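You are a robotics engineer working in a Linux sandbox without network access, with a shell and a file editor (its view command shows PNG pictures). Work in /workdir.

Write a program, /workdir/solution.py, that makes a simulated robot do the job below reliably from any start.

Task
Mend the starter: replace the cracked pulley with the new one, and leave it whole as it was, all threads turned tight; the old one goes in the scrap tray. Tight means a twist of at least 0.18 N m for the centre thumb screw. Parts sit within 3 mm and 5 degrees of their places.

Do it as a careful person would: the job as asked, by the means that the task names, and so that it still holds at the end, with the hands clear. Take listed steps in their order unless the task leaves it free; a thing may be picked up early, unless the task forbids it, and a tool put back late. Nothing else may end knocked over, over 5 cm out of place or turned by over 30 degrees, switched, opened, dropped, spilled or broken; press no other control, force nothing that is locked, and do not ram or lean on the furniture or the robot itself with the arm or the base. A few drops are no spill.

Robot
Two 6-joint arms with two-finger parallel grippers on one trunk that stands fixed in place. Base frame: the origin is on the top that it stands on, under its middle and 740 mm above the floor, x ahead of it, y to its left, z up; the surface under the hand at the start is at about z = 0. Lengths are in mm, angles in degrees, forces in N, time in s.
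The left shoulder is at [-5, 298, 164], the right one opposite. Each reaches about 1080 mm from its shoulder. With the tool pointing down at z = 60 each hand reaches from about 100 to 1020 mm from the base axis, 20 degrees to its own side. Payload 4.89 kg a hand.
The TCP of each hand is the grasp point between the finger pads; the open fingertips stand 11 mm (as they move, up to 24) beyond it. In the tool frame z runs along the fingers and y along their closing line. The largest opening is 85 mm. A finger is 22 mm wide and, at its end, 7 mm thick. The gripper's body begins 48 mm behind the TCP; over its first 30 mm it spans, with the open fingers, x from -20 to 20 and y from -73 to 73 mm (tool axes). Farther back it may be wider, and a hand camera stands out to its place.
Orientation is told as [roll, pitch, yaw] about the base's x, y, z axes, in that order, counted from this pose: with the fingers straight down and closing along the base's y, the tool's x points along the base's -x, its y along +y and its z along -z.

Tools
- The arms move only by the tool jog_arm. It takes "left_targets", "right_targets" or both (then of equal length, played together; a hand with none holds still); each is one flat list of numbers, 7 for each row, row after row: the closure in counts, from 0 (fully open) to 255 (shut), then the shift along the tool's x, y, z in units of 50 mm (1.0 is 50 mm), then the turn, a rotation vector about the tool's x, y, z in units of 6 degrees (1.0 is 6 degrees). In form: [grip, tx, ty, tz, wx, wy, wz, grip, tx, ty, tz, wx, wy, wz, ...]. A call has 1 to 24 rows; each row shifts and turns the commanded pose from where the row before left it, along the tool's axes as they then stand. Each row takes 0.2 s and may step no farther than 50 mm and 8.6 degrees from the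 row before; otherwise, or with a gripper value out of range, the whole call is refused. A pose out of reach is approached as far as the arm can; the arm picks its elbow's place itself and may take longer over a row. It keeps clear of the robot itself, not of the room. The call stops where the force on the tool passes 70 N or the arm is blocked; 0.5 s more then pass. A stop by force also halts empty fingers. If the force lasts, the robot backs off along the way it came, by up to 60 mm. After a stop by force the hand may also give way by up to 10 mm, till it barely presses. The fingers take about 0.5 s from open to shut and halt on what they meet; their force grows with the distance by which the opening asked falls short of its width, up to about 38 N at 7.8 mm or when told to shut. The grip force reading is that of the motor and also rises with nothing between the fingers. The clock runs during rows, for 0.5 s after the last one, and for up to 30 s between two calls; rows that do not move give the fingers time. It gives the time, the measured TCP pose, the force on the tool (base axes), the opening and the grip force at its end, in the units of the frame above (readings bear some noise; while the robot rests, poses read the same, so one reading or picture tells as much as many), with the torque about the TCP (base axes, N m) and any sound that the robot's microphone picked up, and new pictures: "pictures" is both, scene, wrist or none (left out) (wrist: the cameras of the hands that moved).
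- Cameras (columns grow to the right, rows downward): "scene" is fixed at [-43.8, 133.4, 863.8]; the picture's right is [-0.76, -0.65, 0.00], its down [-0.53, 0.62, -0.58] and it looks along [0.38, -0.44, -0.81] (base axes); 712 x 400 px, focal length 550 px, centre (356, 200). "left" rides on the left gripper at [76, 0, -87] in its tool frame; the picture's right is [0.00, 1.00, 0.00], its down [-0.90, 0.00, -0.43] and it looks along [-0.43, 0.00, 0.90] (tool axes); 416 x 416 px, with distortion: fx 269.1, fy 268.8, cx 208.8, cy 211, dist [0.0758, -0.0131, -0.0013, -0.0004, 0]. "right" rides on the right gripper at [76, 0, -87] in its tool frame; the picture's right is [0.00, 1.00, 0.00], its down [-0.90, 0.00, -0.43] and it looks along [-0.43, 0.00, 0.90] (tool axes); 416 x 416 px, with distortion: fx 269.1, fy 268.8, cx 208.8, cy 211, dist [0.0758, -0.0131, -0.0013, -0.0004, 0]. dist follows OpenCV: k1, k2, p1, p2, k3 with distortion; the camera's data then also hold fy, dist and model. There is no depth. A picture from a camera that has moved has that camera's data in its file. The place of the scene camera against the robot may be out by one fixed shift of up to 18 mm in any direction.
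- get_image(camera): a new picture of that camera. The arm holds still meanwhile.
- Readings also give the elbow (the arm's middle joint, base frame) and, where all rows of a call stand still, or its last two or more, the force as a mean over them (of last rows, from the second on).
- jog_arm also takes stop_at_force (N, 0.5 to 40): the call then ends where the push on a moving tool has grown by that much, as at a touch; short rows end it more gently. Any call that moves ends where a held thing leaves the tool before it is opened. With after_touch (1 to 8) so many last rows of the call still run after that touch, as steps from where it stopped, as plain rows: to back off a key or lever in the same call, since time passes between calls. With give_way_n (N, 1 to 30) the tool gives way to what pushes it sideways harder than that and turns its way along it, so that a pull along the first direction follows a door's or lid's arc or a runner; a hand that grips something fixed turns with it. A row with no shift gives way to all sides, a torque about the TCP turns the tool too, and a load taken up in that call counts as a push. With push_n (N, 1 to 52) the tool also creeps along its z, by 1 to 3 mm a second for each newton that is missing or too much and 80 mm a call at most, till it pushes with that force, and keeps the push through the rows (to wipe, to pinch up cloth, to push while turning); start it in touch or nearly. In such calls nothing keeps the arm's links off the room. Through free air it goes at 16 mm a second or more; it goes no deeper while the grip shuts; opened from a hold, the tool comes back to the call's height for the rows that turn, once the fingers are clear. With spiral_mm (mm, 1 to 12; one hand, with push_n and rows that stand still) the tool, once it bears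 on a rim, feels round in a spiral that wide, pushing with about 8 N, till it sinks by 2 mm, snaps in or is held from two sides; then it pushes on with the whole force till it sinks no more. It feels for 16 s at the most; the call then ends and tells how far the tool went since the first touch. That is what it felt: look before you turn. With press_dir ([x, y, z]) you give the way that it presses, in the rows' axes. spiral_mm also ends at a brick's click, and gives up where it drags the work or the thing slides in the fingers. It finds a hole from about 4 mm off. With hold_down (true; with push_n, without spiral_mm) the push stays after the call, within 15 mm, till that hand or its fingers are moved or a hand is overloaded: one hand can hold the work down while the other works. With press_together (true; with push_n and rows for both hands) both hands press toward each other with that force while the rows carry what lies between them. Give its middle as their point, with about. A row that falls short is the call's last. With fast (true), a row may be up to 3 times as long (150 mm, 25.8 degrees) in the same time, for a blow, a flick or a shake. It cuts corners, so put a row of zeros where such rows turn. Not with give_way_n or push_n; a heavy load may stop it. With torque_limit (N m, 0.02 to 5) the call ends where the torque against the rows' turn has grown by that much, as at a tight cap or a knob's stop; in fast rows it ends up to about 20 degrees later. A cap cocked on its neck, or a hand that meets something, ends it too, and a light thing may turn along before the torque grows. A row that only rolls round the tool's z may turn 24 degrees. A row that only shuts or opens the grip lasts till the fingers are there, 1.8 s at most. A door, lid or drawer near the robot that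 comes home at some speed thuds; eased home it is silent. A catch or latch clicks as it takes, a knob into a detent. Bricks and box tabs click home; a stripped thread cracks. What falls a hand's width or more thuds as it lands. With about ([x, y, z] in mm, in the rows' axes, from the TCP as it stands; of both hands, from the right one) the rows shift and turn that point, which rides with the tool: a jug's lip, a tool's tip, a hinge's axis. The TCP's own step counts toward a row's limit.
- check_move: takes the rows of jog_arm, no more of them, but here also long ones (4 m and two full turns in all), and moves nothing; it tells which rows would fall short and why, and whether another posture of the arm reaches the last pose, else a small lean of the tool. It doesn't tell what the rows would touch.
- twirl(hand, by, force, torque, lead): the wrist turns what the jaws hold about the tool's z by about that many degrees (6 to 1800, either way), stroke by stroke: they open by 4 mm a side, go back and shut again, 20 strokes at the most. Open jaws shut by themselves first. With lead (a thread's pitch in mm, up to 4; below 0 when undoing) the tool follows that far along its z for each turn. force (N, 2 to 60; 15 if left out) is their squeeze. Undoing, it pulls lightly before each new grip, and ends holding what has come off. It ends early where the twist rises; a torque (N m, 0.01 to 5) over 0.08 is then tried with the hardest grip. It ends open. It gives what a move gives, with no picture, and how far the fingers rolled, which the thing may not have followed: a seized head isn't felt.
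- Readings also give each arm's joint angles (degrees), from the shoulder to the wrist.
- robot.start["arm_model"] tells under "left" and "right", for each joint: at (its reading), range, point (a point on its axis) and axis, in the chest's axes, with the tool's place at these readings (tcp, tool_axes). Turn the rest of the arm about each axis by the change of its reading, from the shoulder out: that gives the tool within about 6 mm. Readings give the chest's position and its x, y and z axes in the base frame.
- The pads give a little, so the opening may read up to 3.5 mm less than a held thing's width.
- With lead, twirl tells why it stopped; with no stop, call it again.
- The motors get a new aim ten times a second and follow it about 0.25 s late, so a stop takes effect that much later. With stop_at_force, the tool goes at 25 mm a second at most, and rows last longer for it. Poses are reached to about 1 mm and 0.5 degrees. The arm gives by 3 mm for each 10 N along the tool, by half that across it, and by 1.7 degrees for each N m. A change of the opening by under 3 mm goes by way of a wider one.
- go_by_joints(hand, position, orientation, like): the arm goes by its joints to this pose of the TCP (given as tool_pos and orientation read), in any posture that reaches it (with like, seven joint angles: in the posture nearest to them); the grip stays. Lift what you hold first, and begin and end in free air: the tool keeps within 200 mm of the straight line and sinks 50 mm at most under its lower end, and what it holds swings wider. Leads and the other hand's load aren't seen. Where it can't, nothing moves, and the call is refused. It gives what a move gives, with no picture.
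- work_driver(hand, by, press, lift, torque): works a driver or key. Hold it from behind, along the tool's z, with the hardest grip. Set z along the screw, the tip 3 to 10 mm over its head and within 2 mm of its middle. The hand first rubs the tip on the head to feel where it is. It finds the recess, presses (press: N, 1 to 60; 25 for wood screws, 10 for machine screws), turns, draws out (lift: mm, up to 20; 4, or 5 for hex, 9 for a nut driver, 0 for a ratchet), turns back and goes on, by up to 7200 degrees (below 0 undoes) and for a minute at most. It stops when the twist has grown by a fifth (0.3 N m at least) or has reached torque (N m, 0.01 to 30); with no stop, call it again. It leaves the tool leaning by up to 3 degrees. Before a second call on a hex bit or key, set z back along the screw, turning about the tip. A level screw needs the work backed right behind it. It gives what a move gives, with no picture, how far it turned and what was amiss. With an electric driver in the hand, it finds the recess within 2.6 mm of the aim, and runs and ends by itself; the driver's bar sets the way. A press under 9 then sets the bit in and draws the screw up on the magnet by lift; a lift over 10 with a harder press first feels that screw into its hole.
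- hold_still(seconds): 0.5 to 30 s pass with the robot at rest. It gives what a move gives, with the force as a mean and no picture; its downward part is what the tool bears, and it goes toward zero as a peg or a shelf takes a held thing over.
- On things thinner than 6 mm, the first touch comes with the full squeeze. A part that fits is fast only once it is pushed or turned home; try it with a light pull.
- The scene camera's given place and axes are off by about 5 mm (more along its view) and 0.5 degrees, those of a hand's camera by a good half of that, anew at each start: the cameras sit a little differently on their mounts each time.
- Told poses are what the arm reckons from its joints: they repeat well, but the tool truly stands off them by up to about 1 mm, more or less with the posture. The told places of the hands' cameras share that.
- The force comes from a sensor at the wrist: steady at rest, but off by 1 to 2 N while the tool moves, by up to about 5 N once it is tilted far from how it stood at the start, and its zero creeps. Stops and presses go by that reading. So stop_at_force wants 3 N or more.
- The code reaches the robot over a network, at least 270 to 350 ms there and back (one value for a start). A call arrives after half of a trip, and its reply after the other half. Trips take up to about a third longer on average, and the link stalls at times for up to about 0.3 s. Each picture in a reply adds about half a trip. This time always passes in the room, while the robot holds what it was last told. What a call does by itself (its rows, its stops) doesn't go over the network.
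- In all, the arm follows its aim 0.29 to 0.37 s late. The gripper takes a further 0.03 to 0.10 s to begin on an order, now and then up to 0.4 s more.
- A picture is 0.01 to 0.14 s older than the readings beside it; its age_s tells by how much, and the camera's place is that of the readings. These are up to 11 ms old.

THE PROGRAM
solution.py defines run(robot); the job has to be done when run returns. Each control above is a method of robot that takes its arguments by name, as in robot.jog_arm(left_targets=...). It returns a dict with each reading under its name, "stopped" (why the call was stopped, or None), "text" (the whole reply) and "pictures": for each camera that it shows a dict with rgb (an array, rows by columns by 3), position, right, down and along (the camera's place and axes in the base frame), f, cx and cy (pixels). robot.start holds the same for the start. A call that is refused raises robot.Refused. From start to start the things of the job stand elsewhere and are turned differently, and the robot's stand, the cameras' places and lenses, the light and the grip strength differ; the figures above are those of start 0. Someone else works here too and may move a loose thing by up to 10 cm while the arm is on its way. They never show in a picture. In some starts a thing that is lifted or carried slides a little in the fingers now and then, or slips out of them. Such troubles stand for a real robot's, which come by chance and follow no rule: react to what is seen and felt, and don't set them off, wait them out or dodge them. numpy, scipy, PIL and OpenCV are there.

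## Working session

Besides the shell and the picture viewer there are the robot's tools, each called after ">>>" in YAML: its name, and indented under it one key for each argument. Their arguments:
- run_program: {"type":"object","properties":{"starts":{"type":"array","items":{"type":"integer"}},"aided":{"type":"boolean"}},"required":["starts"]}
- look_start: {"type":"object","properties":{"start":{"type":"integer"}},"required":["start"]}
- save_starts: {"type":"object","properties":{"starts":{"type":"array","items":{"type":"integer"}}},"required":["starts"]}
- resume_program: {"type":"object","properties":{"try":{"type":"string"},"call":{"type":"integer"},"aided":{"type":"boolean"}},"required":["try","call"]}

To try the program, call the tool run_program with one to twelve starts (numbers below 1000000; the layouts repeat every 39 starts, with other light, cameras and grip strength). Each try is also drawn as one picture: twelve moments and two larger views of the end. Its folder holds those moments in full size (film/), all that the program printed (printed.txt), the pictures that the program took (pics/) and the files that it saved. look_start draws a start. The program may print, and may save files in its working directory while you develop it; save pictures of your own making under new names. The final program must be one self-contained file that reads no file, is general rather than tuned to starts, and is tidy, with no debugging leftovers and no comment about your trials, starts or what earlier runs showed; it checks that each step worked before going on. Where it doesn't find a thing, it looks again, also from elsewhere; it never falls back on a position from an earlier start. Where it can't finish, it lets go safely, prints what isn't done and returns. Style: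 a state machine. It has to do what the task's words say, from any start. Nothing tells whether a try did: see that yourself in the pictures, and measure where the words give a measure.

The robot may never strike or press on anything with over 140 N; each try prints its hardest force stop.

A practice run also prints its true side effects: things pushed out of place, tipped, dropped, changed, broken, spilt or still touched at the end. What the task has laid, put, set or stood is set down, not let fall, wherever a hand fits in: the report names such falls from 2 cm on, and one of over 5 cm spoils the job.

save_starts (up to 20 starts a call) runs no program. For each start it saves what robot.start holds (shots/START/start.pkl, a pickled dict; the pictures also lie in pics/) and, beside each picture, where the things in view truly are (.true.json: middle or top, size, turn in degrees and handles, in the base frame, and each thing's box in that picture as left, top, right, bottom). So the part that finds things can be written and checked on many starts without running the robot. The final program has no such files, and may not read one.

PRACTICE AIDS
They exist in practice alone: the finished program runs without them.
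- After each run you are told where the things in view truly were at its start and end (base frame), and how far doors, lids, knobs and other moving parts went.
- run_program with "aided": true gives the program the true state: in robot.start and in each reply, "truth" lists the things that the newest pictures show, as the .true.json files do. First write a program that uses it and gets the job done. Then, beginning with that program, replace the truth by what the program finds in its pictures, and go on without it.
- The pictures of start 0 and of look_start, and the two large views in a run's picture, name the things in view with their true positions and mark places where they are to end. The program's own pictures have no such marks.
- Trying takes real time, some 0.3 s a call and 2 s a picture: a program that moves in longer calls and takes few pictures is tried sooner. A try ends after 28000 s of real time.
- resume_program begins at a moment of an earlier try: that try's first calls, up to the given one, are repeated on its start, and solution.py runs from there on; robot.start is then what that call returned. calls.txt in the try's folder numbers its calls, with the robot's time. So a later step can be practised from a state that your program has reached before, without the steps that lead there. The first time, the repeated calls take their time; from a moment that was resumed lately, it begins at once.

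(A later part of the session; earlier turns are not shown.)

```bash
cd /workdir && cat src/f_skills.py
```

```text
# ---------------------------------------------------------------- finding, picking and placing

HIGH = 330.0        # a TCP height that clears everything on the bench
LOOKOUTS = [((280, 60), -90), ((280, -120), -90), ((280, -300), -90), ((470, -260), -90),
            ((200, -150), -150), ((420, -420), -90), ((450, -50), 0), ((250, 100), -170), ((400, -600), -90), ((300, -650), -170)]


class Handling:
    """What both arms can do with the things on the bench."""

    def __init__(self, robot):
        self.left, self.right = Arm(robot, 'left'), Arm(robot, 'right')
        self.room = Room()
        self.things = []

    def other(self, arm):
        return self.right if arm is self.left else self.left

    def standing(self):
        return [thing for thing in self.things if thing.offset is not None and not thing.in_hand
                and (thing.base is None or thing.base.frame is not None)]

    # ---- getting about

    def detours(self, arm, start, goal):
        """Ways from one stance to another, as the stances between them."""
        ways = []
        arc_start, arc_end = arm.bearing(start), arm.bearing(goal)
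        if min(gap(start + t * (goal - start), arm.base) for t in np.linspace(0, 1, 9)) < 330 and abs(arc_end - arc_start) > 15:
            shares = np.linspace(0, 1, math.ceil(abs(arc_end - arc_start) / 20) + 1)
            for radii in ((gap(start, arm.base), gap(goal, arm.base)), (265, 265), (300, 300)):
                ways.append([stance(arm.base + np.interp(t, (0, 1), radii) * heading(arc_start + t * (arc_end - arc_start)),
                                    start[5] + t * (goal[5] - start[5])) for t in shares])
        middle = (start[:3] + goal[:3]) / 2
        middle += 90 * heading(self.other(arm).bearing(middle))
        return [[], [stance(start[:3], goal[5])], [stance(goal[:3], start[5])],
                [stance(middle, start[5]), stance(middle, goal[5])], *ways]

    def route(self, arm, goal, then=()):
        """The lowest clear path to a stance from which the stances `then` are in reach too, or None."""
        start, heights = arm.aim, self.room.heights(self.standing())
        depth = fingertip_depth(arm.width) if arm.load is None else -arm.load.offset[2, 3]
        options = []
        for between in self.detours(arm, start, goal):
            way = np.array([start, *between, goal])
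            lengths = np.linalg.norm(np.diff(way[:, :2], axis=0), axis=1) + np.abs(np.diff(way[:, 5]))
            passed = np.concatenate([np.linspace(a, b, int(n / 15) + 2) for a, b, n in zip(way, way[1:], lengths)])
            least = max(self.room.lowest(heights, arm, passed), 40 + depth) + 10
            for level in (least, max(least, HIGH)):
                way[:, 2] = np.interp(np.r_[0, np.cumsum(lengths)], (0, lengths.sum() + 1e-6), (max(start[2], level), max(goal[2], level)))
                options.append((lengths.sum() + 4 * level, [*way.copy(), goal]))
        for _, path in sorted(options, key=lambda option: option[0])[:9]:
            reached = arm.reaches([*path, *then])
            if reached == len(path) + len(then):
                return path
            if reached >= len(path) - 1:
                break
        return None

    def travel(self, arm, goal):
        path = self.route(arm, goal)
        if path is None or not arm.move(*path):
            raise Trouble(f'the {arm.side} arm does not get to {np.round(goal[:3])}')

    def can_work_at(self, arm, st):
        """Whether a stance is in reach from above, with some room for corrections."""
        nearer = st + [*(-3 * heading(self.other(arm).bearing(st)))[:2], -3, 0, 0, 0]
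        return self.route(arm, raised(st, 45), [st, turned(nearer, 3), turned(nearer, -3)]) is not None

    def awkwardness(self, arm, st, heights):
        """A cost for working at a stance: the hand near something tall, or its camera toward the other arm."""
        other = self.other(arm)
        crowding = max(0.0, 1 - (gap(st, other.base) - 130) / 130)
        return (0.03 * min(100.0, max(0.0, self.room.lowest(heights, arm, [st]) - st[2] - 30))
                + 3 * crowding * (1 + math.cos(math.radians(st[5] - other.bearing(st)))))

    # ---- looking

    def recognise(self, arm, view, thing):
        """Correct a thing's pose from a picture.  Returns whether the picture shows it."""
        part, freedom = thing.part, ON_A_SURFACE if arm.calibrated else AT_ANY_HEIGHT
        if thing.base is not None:
            if not self.recognise(arm, view, thing.base):
                return False
            if not part.period:
                return True
            fits = [match(view, part, thing.frame, 2, 8, freedom)]
        else:
            fits = [match(view, part, thing.frame, 8, 12, freedom)]
            if fits[0].quality < 0.72:
                fits = [fit for fit in discover(view, part, thing.position, 170, thing.position[2], freedom)
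                        if fit.quality > 0.75 and fit.cover > 0.3] + fits
        if fits[0].quality < 0.6 or fits[0].cover < 0.15:
            return False
        self.accept(thing, fits[0], thing.position[2])
        return True

    @staticmethod
    def accept(thing, fit, z):
        """Take over a fit, keeping the known height and, of the turns that look alike, the one nearest to the last."""
        yaw = yaw_of(fit.frame)
        if thing.offset is not None:
            yaw = yaw_of(thing.frame) + (wrapped(yaw - yaw_of(thing.frame), thing.part.period) if thing.part.period else 0)
        thing.put(pose([*fit.frame[:2, 3], z], yaw), thing.base)

    def look_down_on(self, arm, point, height, back):
        """Yield pictures of a point from above, each from another side."""
        for yaw in (0, -70, 70, 140, -140):
            for st in arm.ways(pose(np.array([point[0], point[1], height]) + back * heading(arm.at[5] + yaw), arm.at[5] + yaw))[:1]:
                path = self.route(arm, st)
                if path is not None and arm.move(*path):
                    yield arm.look()

    def look_about(self, arm, lookouts=LOOKOUTS):
        """Yield pictures of the bench from high up."""
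        for point, yaw in lookouts:
            for st in arm.ways(pose([*point, HIGH], yaw))[:1]:
                path = self.route(arm, st)
                if path is not None and arm.move(*path):
                    yield arm.look()

    def sighting(self, views, part, z):
        """The best fit of a part anywhere in these pictures, or None."""
        fits = [fit for view in views for fit in discover(view, part, (250, -250), 520, z, AT_ANY_HEIGHT)
                if fit.quality > 0.75 and fit.cover > 0.25]
        return max(fits, default=None, key=lambda fit: sum(other.quality ** 4 * other.cover for other in fits
                                                           if gap(other.frame[:3, 3], fit.frame[:3, 3]) < 15))

    def find(self, arm, thing):
        """Look for a thing that is not where it was thought to be: first round about there, then everywhere."""
        while isinstance(thing.base, Thing):
            thing = thing.base
        for height, back in ((150, 60), (270, 40)):
            for view in islice(self.look_down_on(arm, thing.position, height, back), 2):
                if self.recognise(arm, view, thing):
                    return
        for view in self.look_about(arm):
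            fit = self.sighting([view], thing.part, thing.position[2])
            if fit is not None:
                self.accept(thing, fit, thing.position[2])
                return
        raise Trouble(f'the {thing.part.name} is not to be seen')

    def calibrate(self, arm, thing):
        """Find how the camera truly sits on the hand, from pictures of one thing with the wrist turned all ways."""
        arm.open_to(FULL_OPENING, later=True)
        views, frames, places = [], [], [(0, 105), (55, 135), (25, 200)]
        wrists = sorted((-130, -65, 0, 65, 130), reverse=arm.wrist_at(arm.at) > 0)
        for index, wrist in enumerate(wrists):
            yaw = arm.wrist_sense * (wrist - arm.wrist_at(stance(thing.position, 0)))
            for back, z in places[index % 2:] + places[:index % 2]:
                path = self.route(arm, stance([*(thing.position + back * heading(yaw))[:2], z], yaw))
                if path is not None and arm.move(*path):
                    view = arm.look()
                    if not self.recognise(arm, view, thing):
                        self.find(arm, thing)
                        raise Trouble(f'the {thing.part.name} was not where it had been')
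                    views.append(view)
                    frames.append(refine([view], thing.part, thing.frame, AT_ANY_HEIGHT, reaches=(8, 5, 3, 2)).frame)
                    break
        fit = refine(views, thing.part, thing.frame, (30, 30, 0.01, 0, 0, 30), mount_freedom=(2, 2, 4, 0.2, 0.2, 0.2), seeds=frames) if views else None
        if len(views) < 3 or fit.quality < 0.7:
            raise Trouble(f'the pictures of the {thing.part.name} do not agree')
        arm.mount, arm.calibrated = fit.mount, True
        self.accept(thing, fit, thing.position[2])

    def check_load(self, arm, view):
        """Measure how the held thing sits in the fingers."""
        thing = arm.load
        axes = nudged(arm.frame, [0, 0, 5 - fingertip_depth(arm.width), 0, 0, 0])
        fit = refine([view], thing.part, thing.frame, (2, 0.4, 0.25, 0, 0.3, 3), axes, reaches=(5, 3, 2, 2))
        if fit.quality > 0.5:
            thing.put(fit.frame, arm)

    # ---- picking and placing

    def hand_at(self, thing, turn):
        return nudged(thing.frame, [*thing.part.grip.point, 0, 0, turn])

    def placings(self, arm, seat, in_hand, from_yaw, heights):
        """(cost, turn on the seat, stance) for each way to set a thing on a seat, the cheapest first."""
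        options = []
        for turn in seat.turns():
            for st in arm.ways(nudged(seat.frame, [0, 0, 0, 0, 0, turn]) @ np.linalg.inv(in_hand)):
                options.append((abs(st[5] - from_yaw) / 100 + self.awkwardness(arm, st, heights), turn, st))
        return sorted(options, key=lambda option: option[0])

    def choose_grip(self, arm, thing, seat):
        """The hand's turn against a thing and its stance, such that the thing can be set on its seat as well."""
        heights, options = self.room.heights(), []
        for turn in thing.part.grip.turns:
            hand = self.hand_at(thing, turn)
            for st in arm.ways(hand):
                tied = seat is not None and seat.period
                ends = self.placings(arm, seat, np.linalg.inv(hand) @ thing.frame, st[5], heights) if tied else []
                cost = abs(st[5] - arm.at[5]) / 100 + self.awkwardness(arm, st, heights) + (ends[0][0] if ends else 20 * bool(tied))
                options.append((cost, turn, st, ends))
        usable = []
        for _, turn, st, ends in sorted(options, key=lambda option: option[0]):
            if self.can_work_at(arm, st):
                if not ends or any(self.can_work_at(arm, end) for _, _, end in ends):
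                    return turn, st
                usable.append((turn, st))
        if not usable:
            raise Trouble(f'the {thing.part.name} is out of reach')
        return usable[0]

    def hover_over(self, arm, thing, seat=None):
        """Bring the open hand over a thing and see it there.  Returns the stance in which to grip it."""
        arm.open_to(thing.part.grip.opening, later=True)
        for _ in range(4):
            turn, planned = self.choose_grip(arm, thing, seat)
            self.travel(arm, raised(planned, 45))
            if not self.recognise(arm, arm.look(), thing):
                self.find(arm, thing)
                continue
            st = stance_of(self.hand_at(thing, turn), planned[5])
            if gap(st, planned) < 8 and abs(st[5] - planned[5]) < 8:
                return st
        raise Trouble(f'the {thing.part.name} does not stay where it was seen')

    def descend(self, arm, st):
        """Lower the open hand round a thing."""
        arm.move(raised(st, 30))
        if not arm.move(st, step=5, stop_at_force=7):
            arm.move(raised(arm.aim, 45))
            raise Trouble('the fingers met something on their way down')

    def take_hold(self, arm, thing):
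        """Note a thing as held, centred between the fingers."""
        grip = thing.part.grip
        offset = np.linalg.inv(arm.frame) @ thing.frame
        offset[1, 3] -= carried_by(offset, [*grip.point[:2], 0])[1]
        thing.offset, thing.base, arm.load = offset, arm, thing

    def pick(self, arm, thing, seat):
        grip = thing.part.grip
        self.descend(arm, self.hover_over(arm, thing, seat))
        arm.open_to(grip.squeeze, later=True)
        arm.rest()
        if abs(arm.width - grip.width) > 2.5:
            arm.open_to(grip.opening, later=True)
            arm.move(raised(arm.aim, 45))
            raise Trouble(f'the fingers did not close on the {thing.part.name}')
        self.take_hold(arm, thing)
        if not arm.move(raised(arm.aim, 12), step=4, stop_at_force=10):
            self.let_go(arm, thing.frame)
            raise Trouble(f'the {thing.part.name} does not come free')

    def lower(self, arm, st, seat):
        """Feel the held thing down to a stance.  Returns whether it has got there."""
        arm.move(raised(st, seat.entry + 4), raised(st, seat.entry + 4))
        free = arm.force[2]
        for depth in (2, 4.5, 7):
            if not arm.move(raised(st, -depth), step=1.3, stop_at_force=4) or arm.force[2] - free > 1.5:
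                break
        for radius in (0, 0.8, 1.5) if seat.entry else ():
            if arm.at[2] - st[2] < 1.5:
                break
            here = np.array([*st[:2], arm.aim[2], *st[3:]])
            twist = 2 * radius if seat.period else 0
            circle = [here + [*(radius * heading(a))[:2], 0, 0, 0, twist * math.sin(math.radians(2 * a))] for a in range(0, 450, 45)]
            arm.play(sum(arm.rows([here, *circle, here], 3, 4), []) + [arm.row()] * 6, here, push_n=5)
            arm.aim[2] = arm.at[2] - 5 * GIVE
        return abs(arm.at[2] - st[2]) < (1.5 if seat.entry else 4)

    def let_go(self, arm, frame, base=None):
        thing, arm.load = arm.load, None
        thing.put(frame, base)
        arm.move(np.array([*arm.aim[:2], max(arm.aim[2], arm.at[2] - 0.5), *arm.aim[3:]]), later=True)
        arm.open_to(thing.part.grip.opening, later=True)
        arm.move(raised(arm.aim, 45))

    def place(self, arm, seat):
        thing = arm.load
        for _ in range(6):
            options = self.placings(arm, seat, thing.offset, arm.at[5], self.room.heights())
            turn, planned = next(((turn, st) for _, turn, st in options if self.can_work_at(arm, st)), (None, None))
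            if planned is None:
                raise Trouble(f'the place for the {thing.part.name} is out of reach')
            self.travel(arm, raised(planned, seat.entry + 12))
            view = arm.look()
            self.check_load(arm, view)
            if seat.base is not None and not self.recognise(arm, view, seat.base):
                self.find(arm, seat.base)
                continue
            frame = nudged(seat.frame, [0, 0, 0, 0, 0, turn])
            st = stance_of(frame @ np.linalg.inv(thing.offset), planned[5])
            if gap(st, planned) > 8 or abs(st[5] - planned[5]) > 8:
                continue
            if self.lower(arm, st, seat):
                self.let_go(arm, frame, seat.base)
                return
            arm.move(raised(st, seat.entry + 12), step=10)
        raise Trouble(f'the {thing.part.name} does not go into its place')

    def bench_seat(self, thing, near, arms):
        """A bare spot of the bench near a point, clear of everything, where all these arms can work."""
        bare = self.room.bare.copy()
        for other in self.standing():
            bare &= ~self.room.within(other.position, other.part.radius + 5)
        room, from_tall = (cv2.distanceTransform(mask.astype(np.uint8), cv2.DIST_L2, 5) * Room.CELL for mask in (bare, self.room.height < 120))
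        cost = np.linalg.norm(self.room.grid - near[:2], axis=2) + 2 * (150 - from_tall).clip(0) + 3 * (thing.part.radius + 35 - room).clip(0)
        for arm in (self.left, self.right):
            cost += 3 * ((310 if arm in arms else 240) - np.linalg.norm(self.room.grid - arm.base[:2], axis=2)).clip(0)
        cost += 3 * (200 - np.linalg.norm(self.room.grid, axis=2)).clip(0)
        cost[room < thing.part.radius + 15] = np.inf
        for _ in range(8):
            spot = self.room.grid[np.unravel_index(cost.argmin(), cost.shape)]
            if np.isfinite(cost.min()) and self.can_work_at(arms[0], stance([*spot, thing.part.grip.point[2]], arms[0].bearing(spot))):
                return Seat(None, pose([*spot, 0]), 0)
            cost[self.room.within(spot, 50)] = np.inf
        raise Trouble(f'there is no room on the bench for the {thing.part.name}')

    def transfer(self, arm, thing, seat):
        """Take a thing to its seat and see that it is there."""
        if arm.load is not thing:
            self.pick(arm, thing, seat)
        self.place(arm, seat)
```

```bash
cd /workdir && cat src/g_job.py src/z_dev.py build.sh
```

```text
# ---------------------------------------------------------------- the job

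class Repair(Handling):
    """The job as a state machine.  Each state returns the next one, and may be entered again after trouble."""
    TRIES = 4
    PUSH = 7.0              # on the screw while turning it, so that the loose housing stays put
    TIGHT, TIGHT_AIM = 0.20, 0.26

    def __init__(self, robot):
        super().__init__(robot)
        self.housing, self.new, self.stand, self.tray = Thing(HOUSING), Thing(NEW_PULLEY), Thing(STAND), Thing(TRAY)
        self.old = Thing(OLD_PULLEY, pose((0, 0, PULLEY_SEAT)), self.housing)
        self.plate = Thing(PLATE, pose((0, 0, PLATE_SEAT)), self.housing)
        self.screw = Thing(SCREW, pose((0, 0, SCREW_HOME)), self.housing)
        self.pawls = [Thing(PAWL, pin, self.old) for pin in PINS]
        self.things = [self.housing, self.new, self.stand, self.tray]
        self.wound = 0.0    # how far the screw has been turned in the present direction

    def run(self):
        state, troubles = self.clear_the_right_arm, 0
        while state is not None:
            try:
                state, troubles = state(), 0
            except Trouble as trouble:
                troubles += 1
                print(f'{state.__name__}: {trouble}')
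                if troubles == self.TRIES:
                    print('not done')
                    return

    def clear_the_right_arm(self):
        self.travel(self.right, stance([*(self.right.base + 520 * heading(-150))[:2], HIGH],
                                       self.right.at[5] - 150 - self.right.bearing(self.right.at)))
        return self.survey

    def survey(self):
        wanted = {self.housing: MAT_TOP, self.new: 0, self.stand: 0, self.tray: 0}
        views = []
        for view in self.look_about(self.left):
            views.append(view)
            if len(views) >= 4:
                for thing, z in wanted.items():
                    if thing.offset is None and (fit := self.sighting(views, thing.part, z)):
                        self.accept(thing, fit, z)
                if all(thing.offset is not None for thing in wanted):
                    break
        else:
            raise Trouble('not found: ' + ', '.join(thing.part.name for thing in wanted if thing.offset is None))
        self.things = [*wanted, self.old, self.plate, self.screw, *self.pawls]
        for view in views:
            self.room.add(view, self.things)
        return self.calibrate_left

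    def calibrate_left(self):
        self.calibrate(self.left, self.housing)
        return self.undo_screw

    def straddle_screw(self):
        """Bring the open fingers round the screw's head.  Returns that stance and the yaws between which it can turn."""
        arm = self.left
        st = self.hover_over(arm, self.screw)
        self.descend(arm, st)
        limits = []
        for sense in (-1, 1):
            sweep = [s for s in (turned(st, sense * a) for a in range(12, 290, 12)) if abs(arm.wrist_at(s)) < WRIST_RANGE]
            limits.append(st[5] + sense * max(0, 12 * arm.reaches(sweep) - 4))
        if limits[1] - limits[0] < 50:
            raise Trouble('there is no room to turn the screw')
        return st, limits[0], limits[1]

    def grip_screw(self, st, yaw, squeeze):
        """Let go of the screw's head, turn the wrist to a yaw and grip the head anew."""
        arm = self.left
        if arm.opening < SCREW.grip.width:
            arm.move(raised(arm.aim, GIVE * self.PUSH), later=True)
            arm.open_to(SCREW.grip.opening, later=True)
        arm.roll(yaw - arm.aim[5], later=True)
        arm.move(stance([*st[:2], self.screw.position[2] + SCREW.grip.point[2]], yaw), later=True)
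        arm.open_to(squeeze)
        if abs(arm.width - SCREW.grip.width) > 2.5:
            arm.open_to(SCREW.grip.opening, later=True)
            arm.move(raised(arm.aim, 45))
            raise Trouble('the fingers did not close on the screw')

    def turn_screw(self, angle, **options):
        """Turn the gripped screw (above 0 undoes), pushing on it.  Returns whether the turn ran to its end."""
        yaw = self.left.at[5]
        whole = self.left.roll(angle, before=2, push_n=self.PUSH, **options)
        turn = self.left.at[5] - yaw
        self.wound += abs(turn)
        self.screw.offset[2, 3] = np.clip(self.screw.offset[2, 3] + THREAD_PITCH * turn / 360, SCREW_HOME, THREAD_START)
        return whole

    def undo_screw(self):
        arm = self.left
        st, first, last = self.straddle_screw()
        enough = 360 * (THREAD_START - SCREW_HOME) / THREAD_PITCH + 300
        for _ in range(3):
            while self.wound < enough:
                self.grip_screw(st, first, 0 if self.wound == 0 else SCREW.grip.squeeze)
                if self.wound == 0:
                    self.turn_screw(40, row_angle=8)
                self.turn_screw(min(last - arm.aim[5], enough - self.wound + 10))
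            arm.move(raised(arm.aim, GIVE * self.PUSH), later=True)
            arm.rest()
            self.take_hold(arm, self.screw)
            self.screw.offset[:2, 3] = 0
            arm.move(raised(arm.aim, 3), step=1.5, later=True)
            arm.rest()
            weight = -arm.force[2]
            if weight < 1.6:
                arm.move(raised(arm.aim, 12), step=4)
                return self.stow_screw
            arm.move(raised(arm.aim, -3), step=1.5)
            arm.load, self.screw.base, self.screw.offset = None, self.housing, pose((0, 0, THREAD_START))
            enough += 360
        raise Trouble('the screw does not come out of its thread')

    def stow_screw(self):
        self.transfer(self.left, self.screw, Seat(self.stand, pose((0, 0, 8)), 0, 12))
        self.screw.put(self.screw.frame)
        self.recognise(self.left, self.left.look(), self.screw)
        return self.remove_plate

    def remove_plate(self):
        self.transfer(self.left, self.plate, self.bench_seat(self.plate, self.housing.position, [self.left]))
        self.recognise(self.left, self.left.look(), self.plate)
        return self.read_pulley

    def read_pulley(self):
        """The lugs look alike every third of a turn; the old pulley's slot tells which way the shaft's wings lie."""
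        for view in self.look_down_on(self.left, self.housing.position, 120, 55):
            if self.recognise(self.left, view, self.housing):
                scores = {}
                for turn in (0, 120, 240):
                    pulley = nudged(self.housing.frame, [0, 0, PULLEY_SEAT, 0, 0, turn])
                    scores[turn] = min(match(view, PAWL, pulley @ pin, 2, 10).quality for pin in PINS)
                turn = max(scores, key=scores.get)
                if scores[turn] > 0.6:
                    self.housing.put(nudged(self.housing.frame, [0, 0, 0, 0, 0, turn]))
                    return self.remove_pulley
        raise Trouble('the pawls on the old pulley are not to be seen')

    def remove_pulley(self):
        self.transfer(self.left, self.old, self.bench_seat(self.old, self.housing.position, [self.left, self.right]))
        self.recognise(self.left, self.left.look(), self.old)
        return self.fit_pulley

    def fit_pulley(self):
        self.transfer(self.left, self.new, Seat(self.housing, pose((0, 0, PULLEY_SEAT)), 180, 33))
        self.recognise(self.left, self.left.look(), self.new)
        return self.fit_pawls

    def fit_pawls(self):
        for pawl, pin in zip(self.pawls, PINS):
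            if pawl.base is not self.new:
                self.transfer(self.left, pawl, Seat(self.new, nudged(pin, [0, 0, 0, 0, 0, 2]), 360, 10))
                self.recognise(self.left, self.left.look(), pawl)
                return self.fit_pawls
        return self.fit_plate

    def fit_plate(self):
        self.transfer(self.left, self.plate, Seat(self.housing, pose((0, 0, PLATE_SEAT)), 0, 5))
        return self.start_screw

    def start_screw(self):
        self.transfer(self.left, self.screw, Seat(self.housing, pose((0, 0, THREAD_START)), 0, 6))
        self.wound = 0.0
        return self.tighten_screw

    def tighten_screw(self):
        arm = self.left
        st, last, first = self.straddle_screw()
        loose = 360 * (THREAD_START - SCREW_HOME) / THREAD_PITCH - 330
        while True:
            if self.wound > loose + 1500:
                raise Trouble('the screw does not get tight')
            self.grip_screw(st, first, SCREW.grip.squeeze)
            if self.wound < loose - 10:
                self.turn_screw(max(last - first, self.wound - loose), torque_limit=0.12)
            if self.wound >= loose - 10 and arm.aim[5] > last + 10:
                self.turn_screw(last - arm.aim[5], row_angle=7, torque_limit=0.09, after=3)
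            if arm.twist > 0.08:
                arm.roll(0, after=4, push_n=self.PUSH)
                if arm.twist > 0.07:
                    break
        self.grip_screw(st, first, 0)
        twists = [0.0]
        while arm.aim[5] > last + 5 and twists[-1] < self.TIGHT_AIM and sum(twist > 0.15 for twist in twists) < 6:
            self.turn_screw(-5, after=4)
            twists.append(arm.twist)
        print('twists', twists)
        arm.move(raised(arm.aim, GIVE * self.PUSH), later=True)
        arm.open_to(SCREW.grip.opening, later=True)
        arm.move(raised(arm.aim, 60))
        if max(twists) < self.TIGHT:
            raise Trouble(f'the screw took a twist of only {max(twists):.2f} N m')
        return self.clear_the_left_arm

    def clear_the_left_arm(self):
        self.recognise(self.left, self.left.look(), self.housing)
        self.travel(self.left, stance([*(self.left.base + 450 * heading(-20))[:2], HIGH], -20))
        return self.calibrate_right

    def calibrate_right(self):
        self.calibrate(self.right, self.old)
        return self.scrap_pulley

    def scrap_pulley(self):
        self.transfer(self.right, self.old, Seat(self.tray, pose((0, 0, 4)), 0))
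        self.recognise(self.right, self.right.look(), self.old)
        self.right.move(raised(self.right.aim, 120))
        return None


def run(robot):
    Repair(robot).run()


# ================= development wrapper (not part of the final program) =================
import pickle, time, traceback
np.set_printoptions(suppress=True, linewidth=200, precision=1)
_L = open('log.txt', 'w')
_S = dict(t=0, n=0, truth=None, job=None)
def _log(*a):
    print('%6.1f' % _S['t'], *a, file=_L, flush=True)
class _Robot:
    def __init__(s, r): s.r = r; s.start = r.start; s.Refused = r.Refused
    def check_move(s, **k):
        x = s.r.check_move(**k); _S['checks'] = _S.get('checks', 0) + 1
        if 'short' in x['text']: _log('      chk', x['text'][:130])
        return x
    def jog_arm(s, **k):
        x = s.r.jog_arm(**k); _S['t'] = x['t']; h = 'left' if 'left_targets' in k else 'right'
        o = {a: b for a, b in k.items() if not a.endswith('targets') and a != 'pictures'}
        extra = ' | '.join(t for t in x['text'].split('\n') if not t.startswith(('left_', 'right_', 'chest', 't:', 'left joints', 'right joints')))
        _log('    jog', h[0], len(k[h + '_targets']) // 7, o or '', x[h + '_tool_pos'], x[h + '_orientation'], 'F', x[h + '_contact_force'], 'Mz', x[h + '_moment'][2], 'w', x[h + '_width'], x[h + '_gripper_force'], extra[:200])
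        return x
    def get_image(s, **k):
        x = s.r.get_image(**k); _S['pic'] = x['pictures'][k['camera']]; _S['truth'] = x.get('truth'); return x
_NAMES = {'housing': 'recoil starter housing', 'pawl': 'starter pawl', 'thumb screw': 'centre thumb screw'}
_MID = {'housing': (0, -10, 0), 'pawl': (7, -1.45, 0)}
def _versus(thing):
    T = [t for t in _S['truth'] or [] if t['name'] == _NAMES.get(thing.part.name, thing.part.name)]
    if not T: return ''
    c = carried_by(thing.frame, _MID.get(thing.part.name, (0, 0, 0))); t = min(T, key=lambda t: gap(t['centre'], c))
    if thing.part is HOUSING: c = carried_by(pose(thing.position, t['yaw']), (0, -10, 0))
    return 'ERR %s z%.1f yaw %.1f tilt %s' % (c[:2] - t['centre'][:2], thing.position[2] - t['foot_top_z'][0], wrapped(yaw_of(thing.frame) - t['yaw'], thing.part.period) if thing.part.period else 0, t['tilt'])
def _wrap(cls, name, after):
    f = getattr(cls, name)
    def g(*a, **k):
        r = f(*a, **k); after(r, *a, **k); return r
    g.__name__ = name; setattr(cls, name, g)
def _looked(view, arm):
    _S['n'] += 1; job = _S['job']
    pickle.dump(dict(pic=_S['pic'], truth=_S['truth'], bench=arm.bench, mount=arm.mount, hand=view.hand, width=view.width, held=None if arm.load is None else (arm.load.part.name, arm.load.frame),
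                     things=[(t.part.name, t.frame) for t in job.things if t.offset is not None]), open('v%03d.pkl' % _S['n'], 'wb'))
    _log('  look', _S['n'], arm.side, arm.at)
_wrap(Arm, 'look', _looked)
_refine = refine
def refine(*a, **k):
    r = _refine(*a, **k); _S['fit'] = r; _S.setdefault('fits', []).append('%.2f/%.2f' % (r.quality, r.cover)); return r
def _fits():
    f = _S.pop('fits', []); return ' '.join(f[-5:])
_wrap(Handling, 'recognise', lambda r, s, arm, view, th: _log('  rec', th.part.name, r, _fits(), th.position, '%.1f' % yaw_of(th.frame), _versus(th)))
_wrap(Handling, 'check_load', lambda r, s, arm, view: _log('  load', arm.load.part.name, _fits(), arm.load.offset[:3, 3], 'yaw %.1f tilt %.1f' % (yaw_of(arm.load.offset), tilt_of(arm.load.offset)), _versus(arm.load)))
_wrap(Handling, 'take_hold', lambda r, s, arm, th: _log('  hold', th.part.name, th.offset[:3, 3], 'yaw %.1f' % yaw_of(th.offset)))
_wrap(Handling, 'calibrate', lambda r, s, arm, th: _log('  cal', np.round(arm.mount, 2).tolist(), _fits(), _versus(th)))
_wrap(Handling, 'lower', lambda r, s, arm, st, seat: _log('  lower', r, 'over %.1f' % (arm.at[2] - st[2]), 'miss', (arm.at - st)))
_wrap(Handling, 'bench_seat', lambda r, s, th, *a: _log('  spot', th.part.name, r.offset[:3, 3]))
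_wrap(Repair, 'straddle_screw', lambda r, s: _log('  straddle', r))
for _n in [n for n, f in vars(Repair).items() if callable(f) and f.__code__.co_argcount == 1 and n not in ('run', 'straddle_screw') and not n.startswith('_')]:
    def _mk(f, n):
        def g(s):
            _log('STATE', n); t0 = time.process_time()
            try: return f(s)
            except Trouble as e:
                _log('TROUBLE', n, e); raise
            finally:
                _log('  end', n, 'cpu %.1f' % (time.process_time() - t0))
                if n == 'survey': pickle.dump((s.room.bare, s.room.height), open('room.pkl', 'wb'))
        g.__name__ = n; return g
    setattr(Repair, _n, _mk(getattr(Repair, _n), _n))
_init = Repair.__init__
def _init2(s, robot): _init(s, robot); _S['job'] = s
Repair.__init__ = _init2
_run = run
def run(robot):
    try: _run(_Robot(robot))
    except Exception:
        _log(traceback.format_exc()); print(traceback.format_exc()[-600:])
#!/bin/bash
cd /workdir; cat src/[a-g]_*.py > solution.py
[ "$1" = final ] || cat src/z_dev.py >> solution.py
python3 -c "import ast,sys; exec(compile(open('solution.py').read().replace(\"open('log.txt', 'w')\",'None'),'solution.py','exec'))" && wc -l solution.py
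```

```bash
cd /workdir; ls runs/018_start11 | head -30; grep -v 'jog\|chk' runs/018_start11/log.txt | cut -c1-200
```

```text
calls.txt
film
film.png
log.txt
pics
printed.txt
room.pkl
solution.py
v001.pkl
v002.pkl
v003.pkl
v004.pkl
v005.pkl
v006.pkl
v007.pkl
v008.pkl
v009.pkl
v010.pkl
v011.pkl
v012.pkl
v013.pkl
v014.pkl
v015.pkl
v016.pkl
v017.pkl
v018.pkl
v019.pkl
v020.pkl
v021.pkl
v022.pkl
   0.0 STATE clear_the_right_arm
   6.2   end clear_the_right_arm cpu 0.0
   6.2 STATE survey
  10.2   look 1 left [279.   60.4 330.2   0.1  -0.1 -90.1]
  13.3   look 2 left [ 279.4 -119.6  329.9   -0.2   -0.1  -90. ]
  16.4   look 3 left [ 280.1 -299.5  329.3   -0.2   -0.1  -90. ]
  19.7   look 4 left [ 470.  -259.5  330.3   -0.2   -0.1  -90. ]
  19.7   end survey cpu 3.9
  19.7 STATE calibrate_left
  29.5   look 5 left [ 317.7 -317.9  105.6   -0.2   -0.  -190.9]
  29.5   rec housing True 0.00/0.00 0.09/0.42 0.95/0.75 0.00/0.03 0.94/0.79 [ 313.4 -321.2    3. ] 30.2 ERR [-1.6 -1.2] z0.0 yaw 0.2 tilt 0
  33.6   look 6 left [ 281.5 -364.4  134.4   -0.2    0.2 -126.1]
  33.6   rec housing True 0.95/0.79 1.00/0.77 [ 315.  -321.6    3. ] 30.1 ERR [-0.  -1.6] z0.0 yaw 0.1 tilt 0
  37.5   look 7 left [ 315.  -321.8  105.    -0.3    0.2  -61.3]
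  37.5   rec housing True 1.00/0.77 1.00/0.80 [ 317.2 -320.5    3. ] 30.2 ERR [ 2.2 -0.5] z0.0 yaw 0.2 tilt 0
  41.3   look 8 left [ 372.  -316.8  135.6    0.     0.     4. ]
  41.3   rec housing True 1.00/0.80 1.00/0.77 [ 316.1 -318.4    3. ] 30.2 ERR [1.1 1.6] z0.0 yaw 0.2 tilt 0
  45.4   look 9 left [ 316.7 -318.1  104.8    0.2   -0.1   69. ]
  45.4   rec housing True 1.00/0.77 1.00/0.80 [ 314.1 -317.9    3. ] 30.2 ERR [-0.9  2.1] z0.0 yaw 0.2 tilt 0
  45.4   cal [-1.18, -2.54, 0.57, -0.19, -0.12, 0.27] 1.00/0.80 0.99/0.80 ERR [-0.   0.2] z0.0 yaw -0.1 tilt 0
  45.4   end calibrate_left cpu 0.4
  45.4 STATE undo_screw
  49.0   look 10 left [ 314.9 -319.4  126.7    0.2   -0.1   75. ]
  49.0   rec housing True 1.00/0.74 [ 315.  -319.9    3. ] 29.9 ERR [0.  0.1] z0.0 yaw -0.1 tilt 0
  49.0   rec thumb screw True  [ 315.  -319.9   35. ] 29.9 ERR [0.  0.1] z0.0 yaw 0.0 tilt 0
  53.3   straddle (array([ 315. , -319.9,   81.5,    0. ,    0. ,   74.9]), np.float64(-209.1224066729422), np.float64(94.87759332705782))
 142.3   hold thumb screw [  0.2   0.  -44.9] yaw -159.4
 146.0   end undo_screw cpu 0.2
 146.0 STATE stow_screw
 149.6   look 11 left [ 397.5 -129.5   76.2   -0.2   -0.1 -170.7]
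 149.6   load thumb screw 0.50/0.35 [  0.    0.  -44.9] yaw -159.4 tilt 0.1 ERR [0.5 0.6] z0.3 yaw 0.0 tilt 0
 149.6   rec screw stand True 0.91/0.15 [ 387.5 -129.9    0. ] -89.7 ERR [-7.5  0.1] z0.0 yaw 0.3 tilt 0
 152.8   look 12 left [ 387.7 -129.3   75.8   -0.1   -0.  -170.2]
 152.8   load thumb screw 0.48/0.36 [  0.    0.  -44.9] yaw -159.4 tilt 0.1 ERR [0.7 0.8] z-0.1 yaw 0.0 tilt 0
 152.8   rec screw stand True 1.00/0.34 [ 395.2 -129.9    0. ] -90.1 ERR [0.2 0.1] z0.0 yaw -0.1 tilt 0
 158.7   lower True over 0.0 miss [0.5 0.2 0.  0.1 0.1 0. ]
 160.4   look 13 left [ 395.6 -128.4   97.8   -0.1   -0.  -170.7]
 160.4   rec thumb screw True 0.65/0.50 0.70/0.50 0.34/0.40 0.15/0.50 0.30/0.50 [ 396.1 -128.9    8. ] 29.9 ERR [1.1 1.1] z0.0 yaw 0.0 tilt 0
 160.4   end stow_screw cpu 0.2
 160.4 STATE remove_plate
 160.4   spot friction plate [ 165. -205.    0.]
 165.2   look 14 left [ 315.1 -318.6  111.9   -0.1   -0.1 -165.3]
 165.2   rec housing True 0.97/0.80 [ 314.7 -319.     3. ] 29.9 ERR [-0.3  0. ] z0.0 yaw -0.1 tilt 0
 165.2   rec friction plate True  [ 314.7 -319.    40. ] 29.9 ERR [-0.3  0. ] z0.0 yaw 0.0 tilt 0
 171.7   hold friction plate [  0.4   0.  -27. ] yaw -165.3
 176.8   look 15 left [ 164.9 -203.6   38.3   -0.1   -0.1 -164.8]
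 176.8   load friction plate 0.52/0.61 [  0.5   0.3 -26.9] yaw -165.3 tilt 0.1 ERR [-0.6  0. ] z0.3 yaw 0.0 tilt 0
 180.7   lower True over -0.0 miss [ 0.2 -0.1 -0.   0.  -0.1 -0.1]
 182.4   look 16 left [ 165.3 -204.1   72.5   -0.1   -0.1 -164.8]
 182.4   rec friction plate True 1.00/0.71 [ 164.9 -204.4    0. ] 30.0 ERR [-0.1 -0.4] z0.0 yaw 0.0 tilt 0
 182.4   end remove_plate cpu 0.2
 182.4 STATE read_pulley
 185.7   look 17 left [ 261.8 -331.5  120.2    0.1    0.2 -164.8]
 185.7   rec housing True 0.99/0.96 [ 314.7 -319.3    3. ] 30.0 ERR [-0.3 -0.3] z0.0 yaw -0.0 tilt 0
 185.7   end read_pulley cpu 0.2
 185.7 STATE remove_pulley
 185.7   spot cracked pulley [315. -35.   0.]
 189.9   look 18 left [ 314.9 -318.3   92.4    0.     0.2 -164.8]
 189.9   rec housing True 0.05/0.68 0.10/1.00 1.00/0.89 0.95/0.70 0.98/0.79 [ 314.6 -319.     3. ] -90.1 ERR [-0.4 -0. ] z0.0 yaw -0.1 tilt 0
 189.9   rec cracked pulley True 0.83/0.82 [ 314.9 -318.6   12. ] -90.1 ERR [-0.1  0.4] z0.0 yaw -0.1 tilt 0
 196.3   hold cracked pulley [  0.5   0.  -35.4] yaw 75.2
 201.8   look 19 left [ 314.6  -33.6   47.8   -0.     0.1 -165.3]
 201.8   load cracked pulley 0.96/0.62 [  0.2   0.4 -35.4] yaw 75.7 tilt 0.1 ERR [-0.3 -0. ] z0.4 yaw 0.4 tilt 0
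 206.2   lower True over -0.1 miss [-0.4  0.3 -0.1  0.1 -0.1 -0.1]
 208.0   look 20 left [ 314.6  -33.    80.5    0.1   -0.3 -165.8]
 208.0   rec cracked pulley True 1.00/0.82 [314.8 -33.5   0. ] -90.0 ERR [-0.2  0.5] z0.0 yaw 0.0 tilt 0
 208.0   end remove_pulley cpu 0.3
 208.0 STATE fit_pulley
 212.0   look 21 left [ 268.5 -160.2   79.5   -0.3   -0.1 -159.1]
 212.0   rec new pulley True 1.00/0.82 [ 266.7 -160.3    0. ] -84.9 ERR [-0.3 -0.3] z0.0 yaw 0.1 tilt 0
 218.6   hold new pulley [ -0.3   0.  -34.5] yaw 74.8
 223.5   look 22 left [ 313.2 -318.2   91.8    0.4    0.2 -165.3]
 223.5   load new pulley 1.00/0.60 [ -0.2   0.3 -34.4] yaw 74.9 tilt 0.3 ERR [-0.3  0.3] z0.5 yaw -0.4 tilt 0
 223.5   rec housing True 1.00/0.40 [ 314.7 -318.5    3. ] -90.0 ERR [-0.3  0.5] z0.0 yaw -0.0 tilt 0
 233.6   lower True over 0.3 miss [ 0.1 -0.8  0.3 -0.  -0.2 -0.3]
 235.4   look 23 left [ 314.6 -318.    92.     0.2   -0.4 -165.3]
 235.4   rec housing True 0.98/0.79 [ 314.6 -318.3    3. ] -90.0 ERR [-0.4 -0.3] z0.0 yaw -0.0 tilt 0
 235.4   rec new pulley True 0.89/0.82 [ 314.7 -318.4   12. ] -90.1 ERR [-0.3 -0.4] z0.0 yaw -0.1 tilt 0
 235.4   end fit_pulley cpu 0.4
 235.4 STATE fit_pawls
 240.1   look 24 left [ 331.6  -39.6   93.5   -0.2   -0.2 -195.9]
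 240.1   rec cracked pulley True 1.00/0.63 [314.7 -33.7   0. ] -90.1 ERR [-0.3  0.3] z0.0 yaw -0.1 tilt 0
 240.1   rec pawl True 1.00/0.67 [333.6 -33.8  22. ] -90.8 ERR [0.1 0.2] z0.0 yaw 0.2 tilt 0
 246.6   hold pawl [ -0.1  -7.3 -26.3] yaw 106.1
 251.8   look 25 left [ 331.6 -324.3   82.1   -0.     0.1 -194.1]
 251.8   load pawl 0.94/0.54 [ -0.5  -6.9 -26.3] yaw 106.6 tilt 0.2 ERR [-0.4  0.2] z-0.3 yaw 0.6 tilt 1
 251.8   rec housing True 1.00/0.55 [ 314.5 -318.3    3. ] -90.0 ERR [-0.5 -0.3] z0.0 yaw 0.0 tilt 0
 251.8   rec new pulley True 1.00/0.18 [ 314.4 -318.3   12. ] -99.5 ERR [-0.6 -0.3] z0.0 yaw -9.5 tilt 0
 255.0   look 26 left [ 330.  -327.4   82.7   -0.3   -0.3 -204.1]
 255.0   load pawl 0.89/0.56 [ -0.5  -6.9 -26.4] yaw 106.5 tilt 0.2 ERR [-0.1  0.1] z0.3 yaw 0.4 tilt 0
 255.0   rec housing True 1.00/0.47 [ 314.3 -318.5    3. ] -90.0 ERR [-0.7 -0.5] z0.0 yaw -0.0 tilt 0
 255.0   rec new pulley True 0.96/0.18 [ 314.  -318.4   12. ] -99.5 ERR [-1.  -0.4] z0.0 yaw -9.5 tilt 0
 270.4   lower True over -0.7 miss [ 0.1 -1.  -0.7  0.1 -0.1  0.3]
 272.4   look 27 left [ 330.  -328.2  104.7   -0.1   -0.5 -203.7]
 272.4   rec housing True 0.97/0.64 [ 313.7 -319.8    3. ] -91.2 ERR [-0.3  0.3] z0.0 yaw -0.2 tilt 0
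 272.4   rec new pulley True 0.79/0.63 [ 313.7 -320.2   12. ] -93.9 ERR [-0.3 -0.2] z0.0 yaw -0.9 tilt 0
 272.4   rec pawl True 1.00/0.67 [ 332.8 -321.7   34. ] -94.0 ERR [-0.1  0.4] z0.0 yaw 1.0 tilt 0
 272.4   end fit_pawls cpu 0.6
 272.4 STATE fit_pawls
 277.1   look 28 left [ 297.7  -26.9   93.6    0.    -0.1 -195.9]
 277.1   rec cracked pulley True 1.00/0.87 [315.  -33.6   0. ] -90.1 ERR [0.  0.4] z0.0 yaw -0.1 tilt 0
 277.1   rec pawl True 1.00/0.65 [295.9 -33.1  22. ] 89.5 ERR [ 0.4 -0.1] z0.0 yaw -0.5 tilt 0
 283.5   hold pawl [ -0.2   7.3 -26.7] yaw -74.1
 288.8   look 29 left [ 296.5 -311.2   81.7   -0.1   -0.1 -198. ]
 288.8   load pawl 0.97/0.56 [ -0.2   7.7 -26.7] yaw -74.1 tilt 0.1 ERR [0.1 0.3] z0.0 yaw -1.1 tilt 0
 288.8   rec housing True 1.00/0.61 [ 313.6 -319.7    3. ] -91.2 ERR [-0.4  0.5] z0.0 yaw -0.2 tilt 0
 288.8   rec new pulley True 0.88/0.72 [ 313.6 -320.1   12. ] -93.6 ERR [-0.4 -0.1] z-0.0 yaw -0.6 tilt 0
 294.6   lower True over 0.2 miss [ 0.2 -0.2  0.2 -0.  -0.  -0. ]
 296.3   look 30 left [ 297.  -311.   106.1   -0.    -0.1 -197.5]
 296.3   rec housing True 1.00/0.81 [ 313.6 -320.     3. ] -91.2 ERR [-0.4  0.2] z0.0 yaw -0.2 tilt 0
 296.3   rec new pulley True 0.90/0.87 [ 313.6 -319.9   12. ] -93.9 ERR [-0.4  0.1] z0.0 yaw 0.1 tilt 0
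 296.3   rec pawl True 1.00/0.67 [ 295.1 -318.4   34. ] 87.6 ERR [0.9 0.5] z0.0 yaw -1.4 tilt 0
 296.3   end fit_pawls cpu 0.4
 296.3 STATE fit_pawls
 296.3   end fit_pawls cpu 0.0
 296.3 STATE fit_plate
 300.3   look 31 left [ 165.6 -203.8   71.4    0.    -0.2 -194.9]
 300.3   rec friction plate True 0.94/0.71 [ 164.9 -204.4    0. ] 30.0 ERR [-0.1 -0.4] z0.0 yaw 0.0 tilt 0
 306.5   hold friction plate [ -0.    0.  -26.4] yaw -135.1
 311.6   look 32 left [ 313.7 -319.2   83.     0.1   -0.2 -196. ]
 311.6   load friction plate 0.51/0.57 [  0.2   0.3 -26.2] yaw -135.1 tilt 0.1 ERR [0.3 0.5] z0.8 yaw 0.0 tilt 1
 311.6   rec housing True 1.00/0.50 [ 313.6 -319.7    3. ] -91.2 ERR [-0.4  0.5] z0.0 yaw -0.2 tilt 0
 316.6   lower True over 0.3 miss [ 0.3 -0.3  0.3  0.1 -0.1  0.1]
 318.4   end fit_plate cpu 0.2
 318.4 STATE start_screw
 321.9   look 33 left [ 396.1 -128.    98.6   -0.2   -0.3 -195. ]
 321.9   rec thumb screw True 0.65/0.50 0.62/0.50 0.45/0.14 0.20/0.50 0.20/0.50 [ 396.  -129.5    8. ] 29.9 ERR [1.  0.5] z0.0 yaw 0.0 tilt 0
 328.1   hold thumb screw [  0.4   0.  -46.8] yaw -135.1
 333.2   look 34 left [ 313.3 -318.6  106.3    0.1    0.1 -196.2]
 333.2   load thumb screw 0.23/0.39 [  0.4   0.  -46.8] yaw -135.1 tilt 0.2 ERR [1.  0.4] z0.5 yaw 0.0 tilt 0
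 333.2   rec housing True 0.94/0.58 [ 313.7 -319.8    3. ] -91.2 ERR [-0.3  0.4] z0.0 yaw -0.2 tilt 0
 339.9   lower True over -0.0 miss [ 0.1 -0.5 -0.  -0.1 -0.  -0.1]
 341.9   end start_screw cpu 0.2
 341.9 STATE tighten_screw
 344.5   look 35 left [ 314.  -319.3  131.5   -0.1    0.1 -196.2]
 344.5   rec housing True 0.97/0.75 [ 313.2 -319.6    3. ] -91.2 ERR [0.2 0.6] z0.0 yaw -0.2 tilt 0
 344.5   rec thumb screw True  [ 313.2 -319.6   41. ] 28.8 ERR [0.2 0.4] z0.0 yaw 0.0 tilt 0
 348.8   straddle (array([ 313.2, -319.6,   87.5,    0. ,    0. , -196.2]), np.float64(-216.2240394728292), np.float64(87.77596052717081))
 595.0 TROUBLE tighten_screw the fingers did not close on the screw
 595.0   end tighten_screw cpu 0.6
 595.0 STATE tighten_screw
 597.3   look 36 left [ 312.7 -319.1  128.8    0.3    0.    88.6]
 597.3   rec housing True 0.12/0.74 1.00/0.52 [ 313.7 -300.6    3. ] -148.5 ERR [-0.   0.6] z0.0 yaw -0.5 tilt 0
 597.3   rec thumb screw True  [ 313.7 -300.6   35. ] -28.5 ERR [-0.3  0.4] z0.0 yaw 0.0 tilt 0
 600.5   look 37 left [ 313.6 -300.8  127.7    0.1   -0.1   91.6]
 600.5   rec housing True 0.99/0.60 [ 313.7 -300.6    3. ] -148.5 ERR [-0.   0.6] z0.0 yaw -0.5 tilt 0
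 600.5   rec thumb screw True  [ 313.7 -300.6   35. ] -28.5 ERR [-0.3  0.4] z0.0 yaw 0.0 tilt 0
 605.0   straddle (array([ 313.7, -300.6,   81.5,    0. ,    0. ,   91.5]), np.float64(-192.4907300611624), np.float64(99.5092699388376))
 722.8 TROUBLE tighten_screw the fingers did not close on the screw
 722.8   end tighten_screw cpu 0.5
 722.8 STATE tighten_screw
 725.4   look 38 left [ 313.5 -300.2  127.7   -0.2   -0.2   91.4]
 725.4   rec housing True 0.10/0.75 1.00/0.69 [ 310.7 -282.2    3. ] 168.0 ERR [0.1 0.1] z0.0 yaw 0.0 tilt 0
 725.4   rec thumb screw True  [ 310.7 -282.2   35. ] -72.0 ERR [-0.3 -0.2] z0.0 yaw 0.0 tilt 0
 728.5   look 39 left [ 310.5 -281.8  127.3   -0.2   -0.2   92.9]
 728.5   rec housing True 1.00/0.75 [ 310.8 -282.4    3. ] 168.0 ERR [ 0.2 -0. ] z0.0 yaw 0.0 tilt 0
 728.5   rec thumb screw True  [ 310.8 -282.4   35. ] -72.0 ERR [-0.2 -0.4] z0.0 yaw 0.0 tilt 0
 733.0   straddle (array([ 310.8, -282.4,   81.5,    0. ,    0. ,   93. ]), np.float64(-190.9733392481983), np.float64(101.0266607518017))
 846.9 TROUBLE tighten_screw the fingers did not close on the screw
 846.9   end tighten_screw cpu 0.5
 846.9 STATE tighten_screw
 849.5   look 40 left [ 310.8 -282.6  127.6   -0.1   -0.2   92.9]
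 849.5   rec housing True 0.09/0.75 0.99/0.42 [ 307.1 -265.8    3. ] 120.0 ERR [-0.3  0.2] z0.0 yaw 0.0 tilt 0
 849.5   rec thumb screw True  [ 307.1 -265.8   35. ] -120.0 ERR [0.1 0.2] z0.0 yaw 0.0 tilt 0
 852.5   look 41 left [ 307.3 -265.4  126.9   -0.    -0.2   90.2]
 852.5   rec housing True 0.95/0.80 [ 307.  -265.9    3. ] 120.0 ERR [-0.3  0.1] z0.0 yaw 0.0 tilt 0
 852.5   rec thumb screw True  [ 307.  -265.9   35. ] -120.0 ERR [0.  0.1] z0.0 yaw 0.0 tilt 0
 857.0   straddle (array([ 307. , -265.9,   81.5,    0. ,    0. ,   90. ]), np.float64(-193.98996782863196), np.float64(98.01003217136805))
 986.1 TROUBLE tighten_screw the fingers did not close on the screw
 986.1   end tighten_screw cpu 0.6
```

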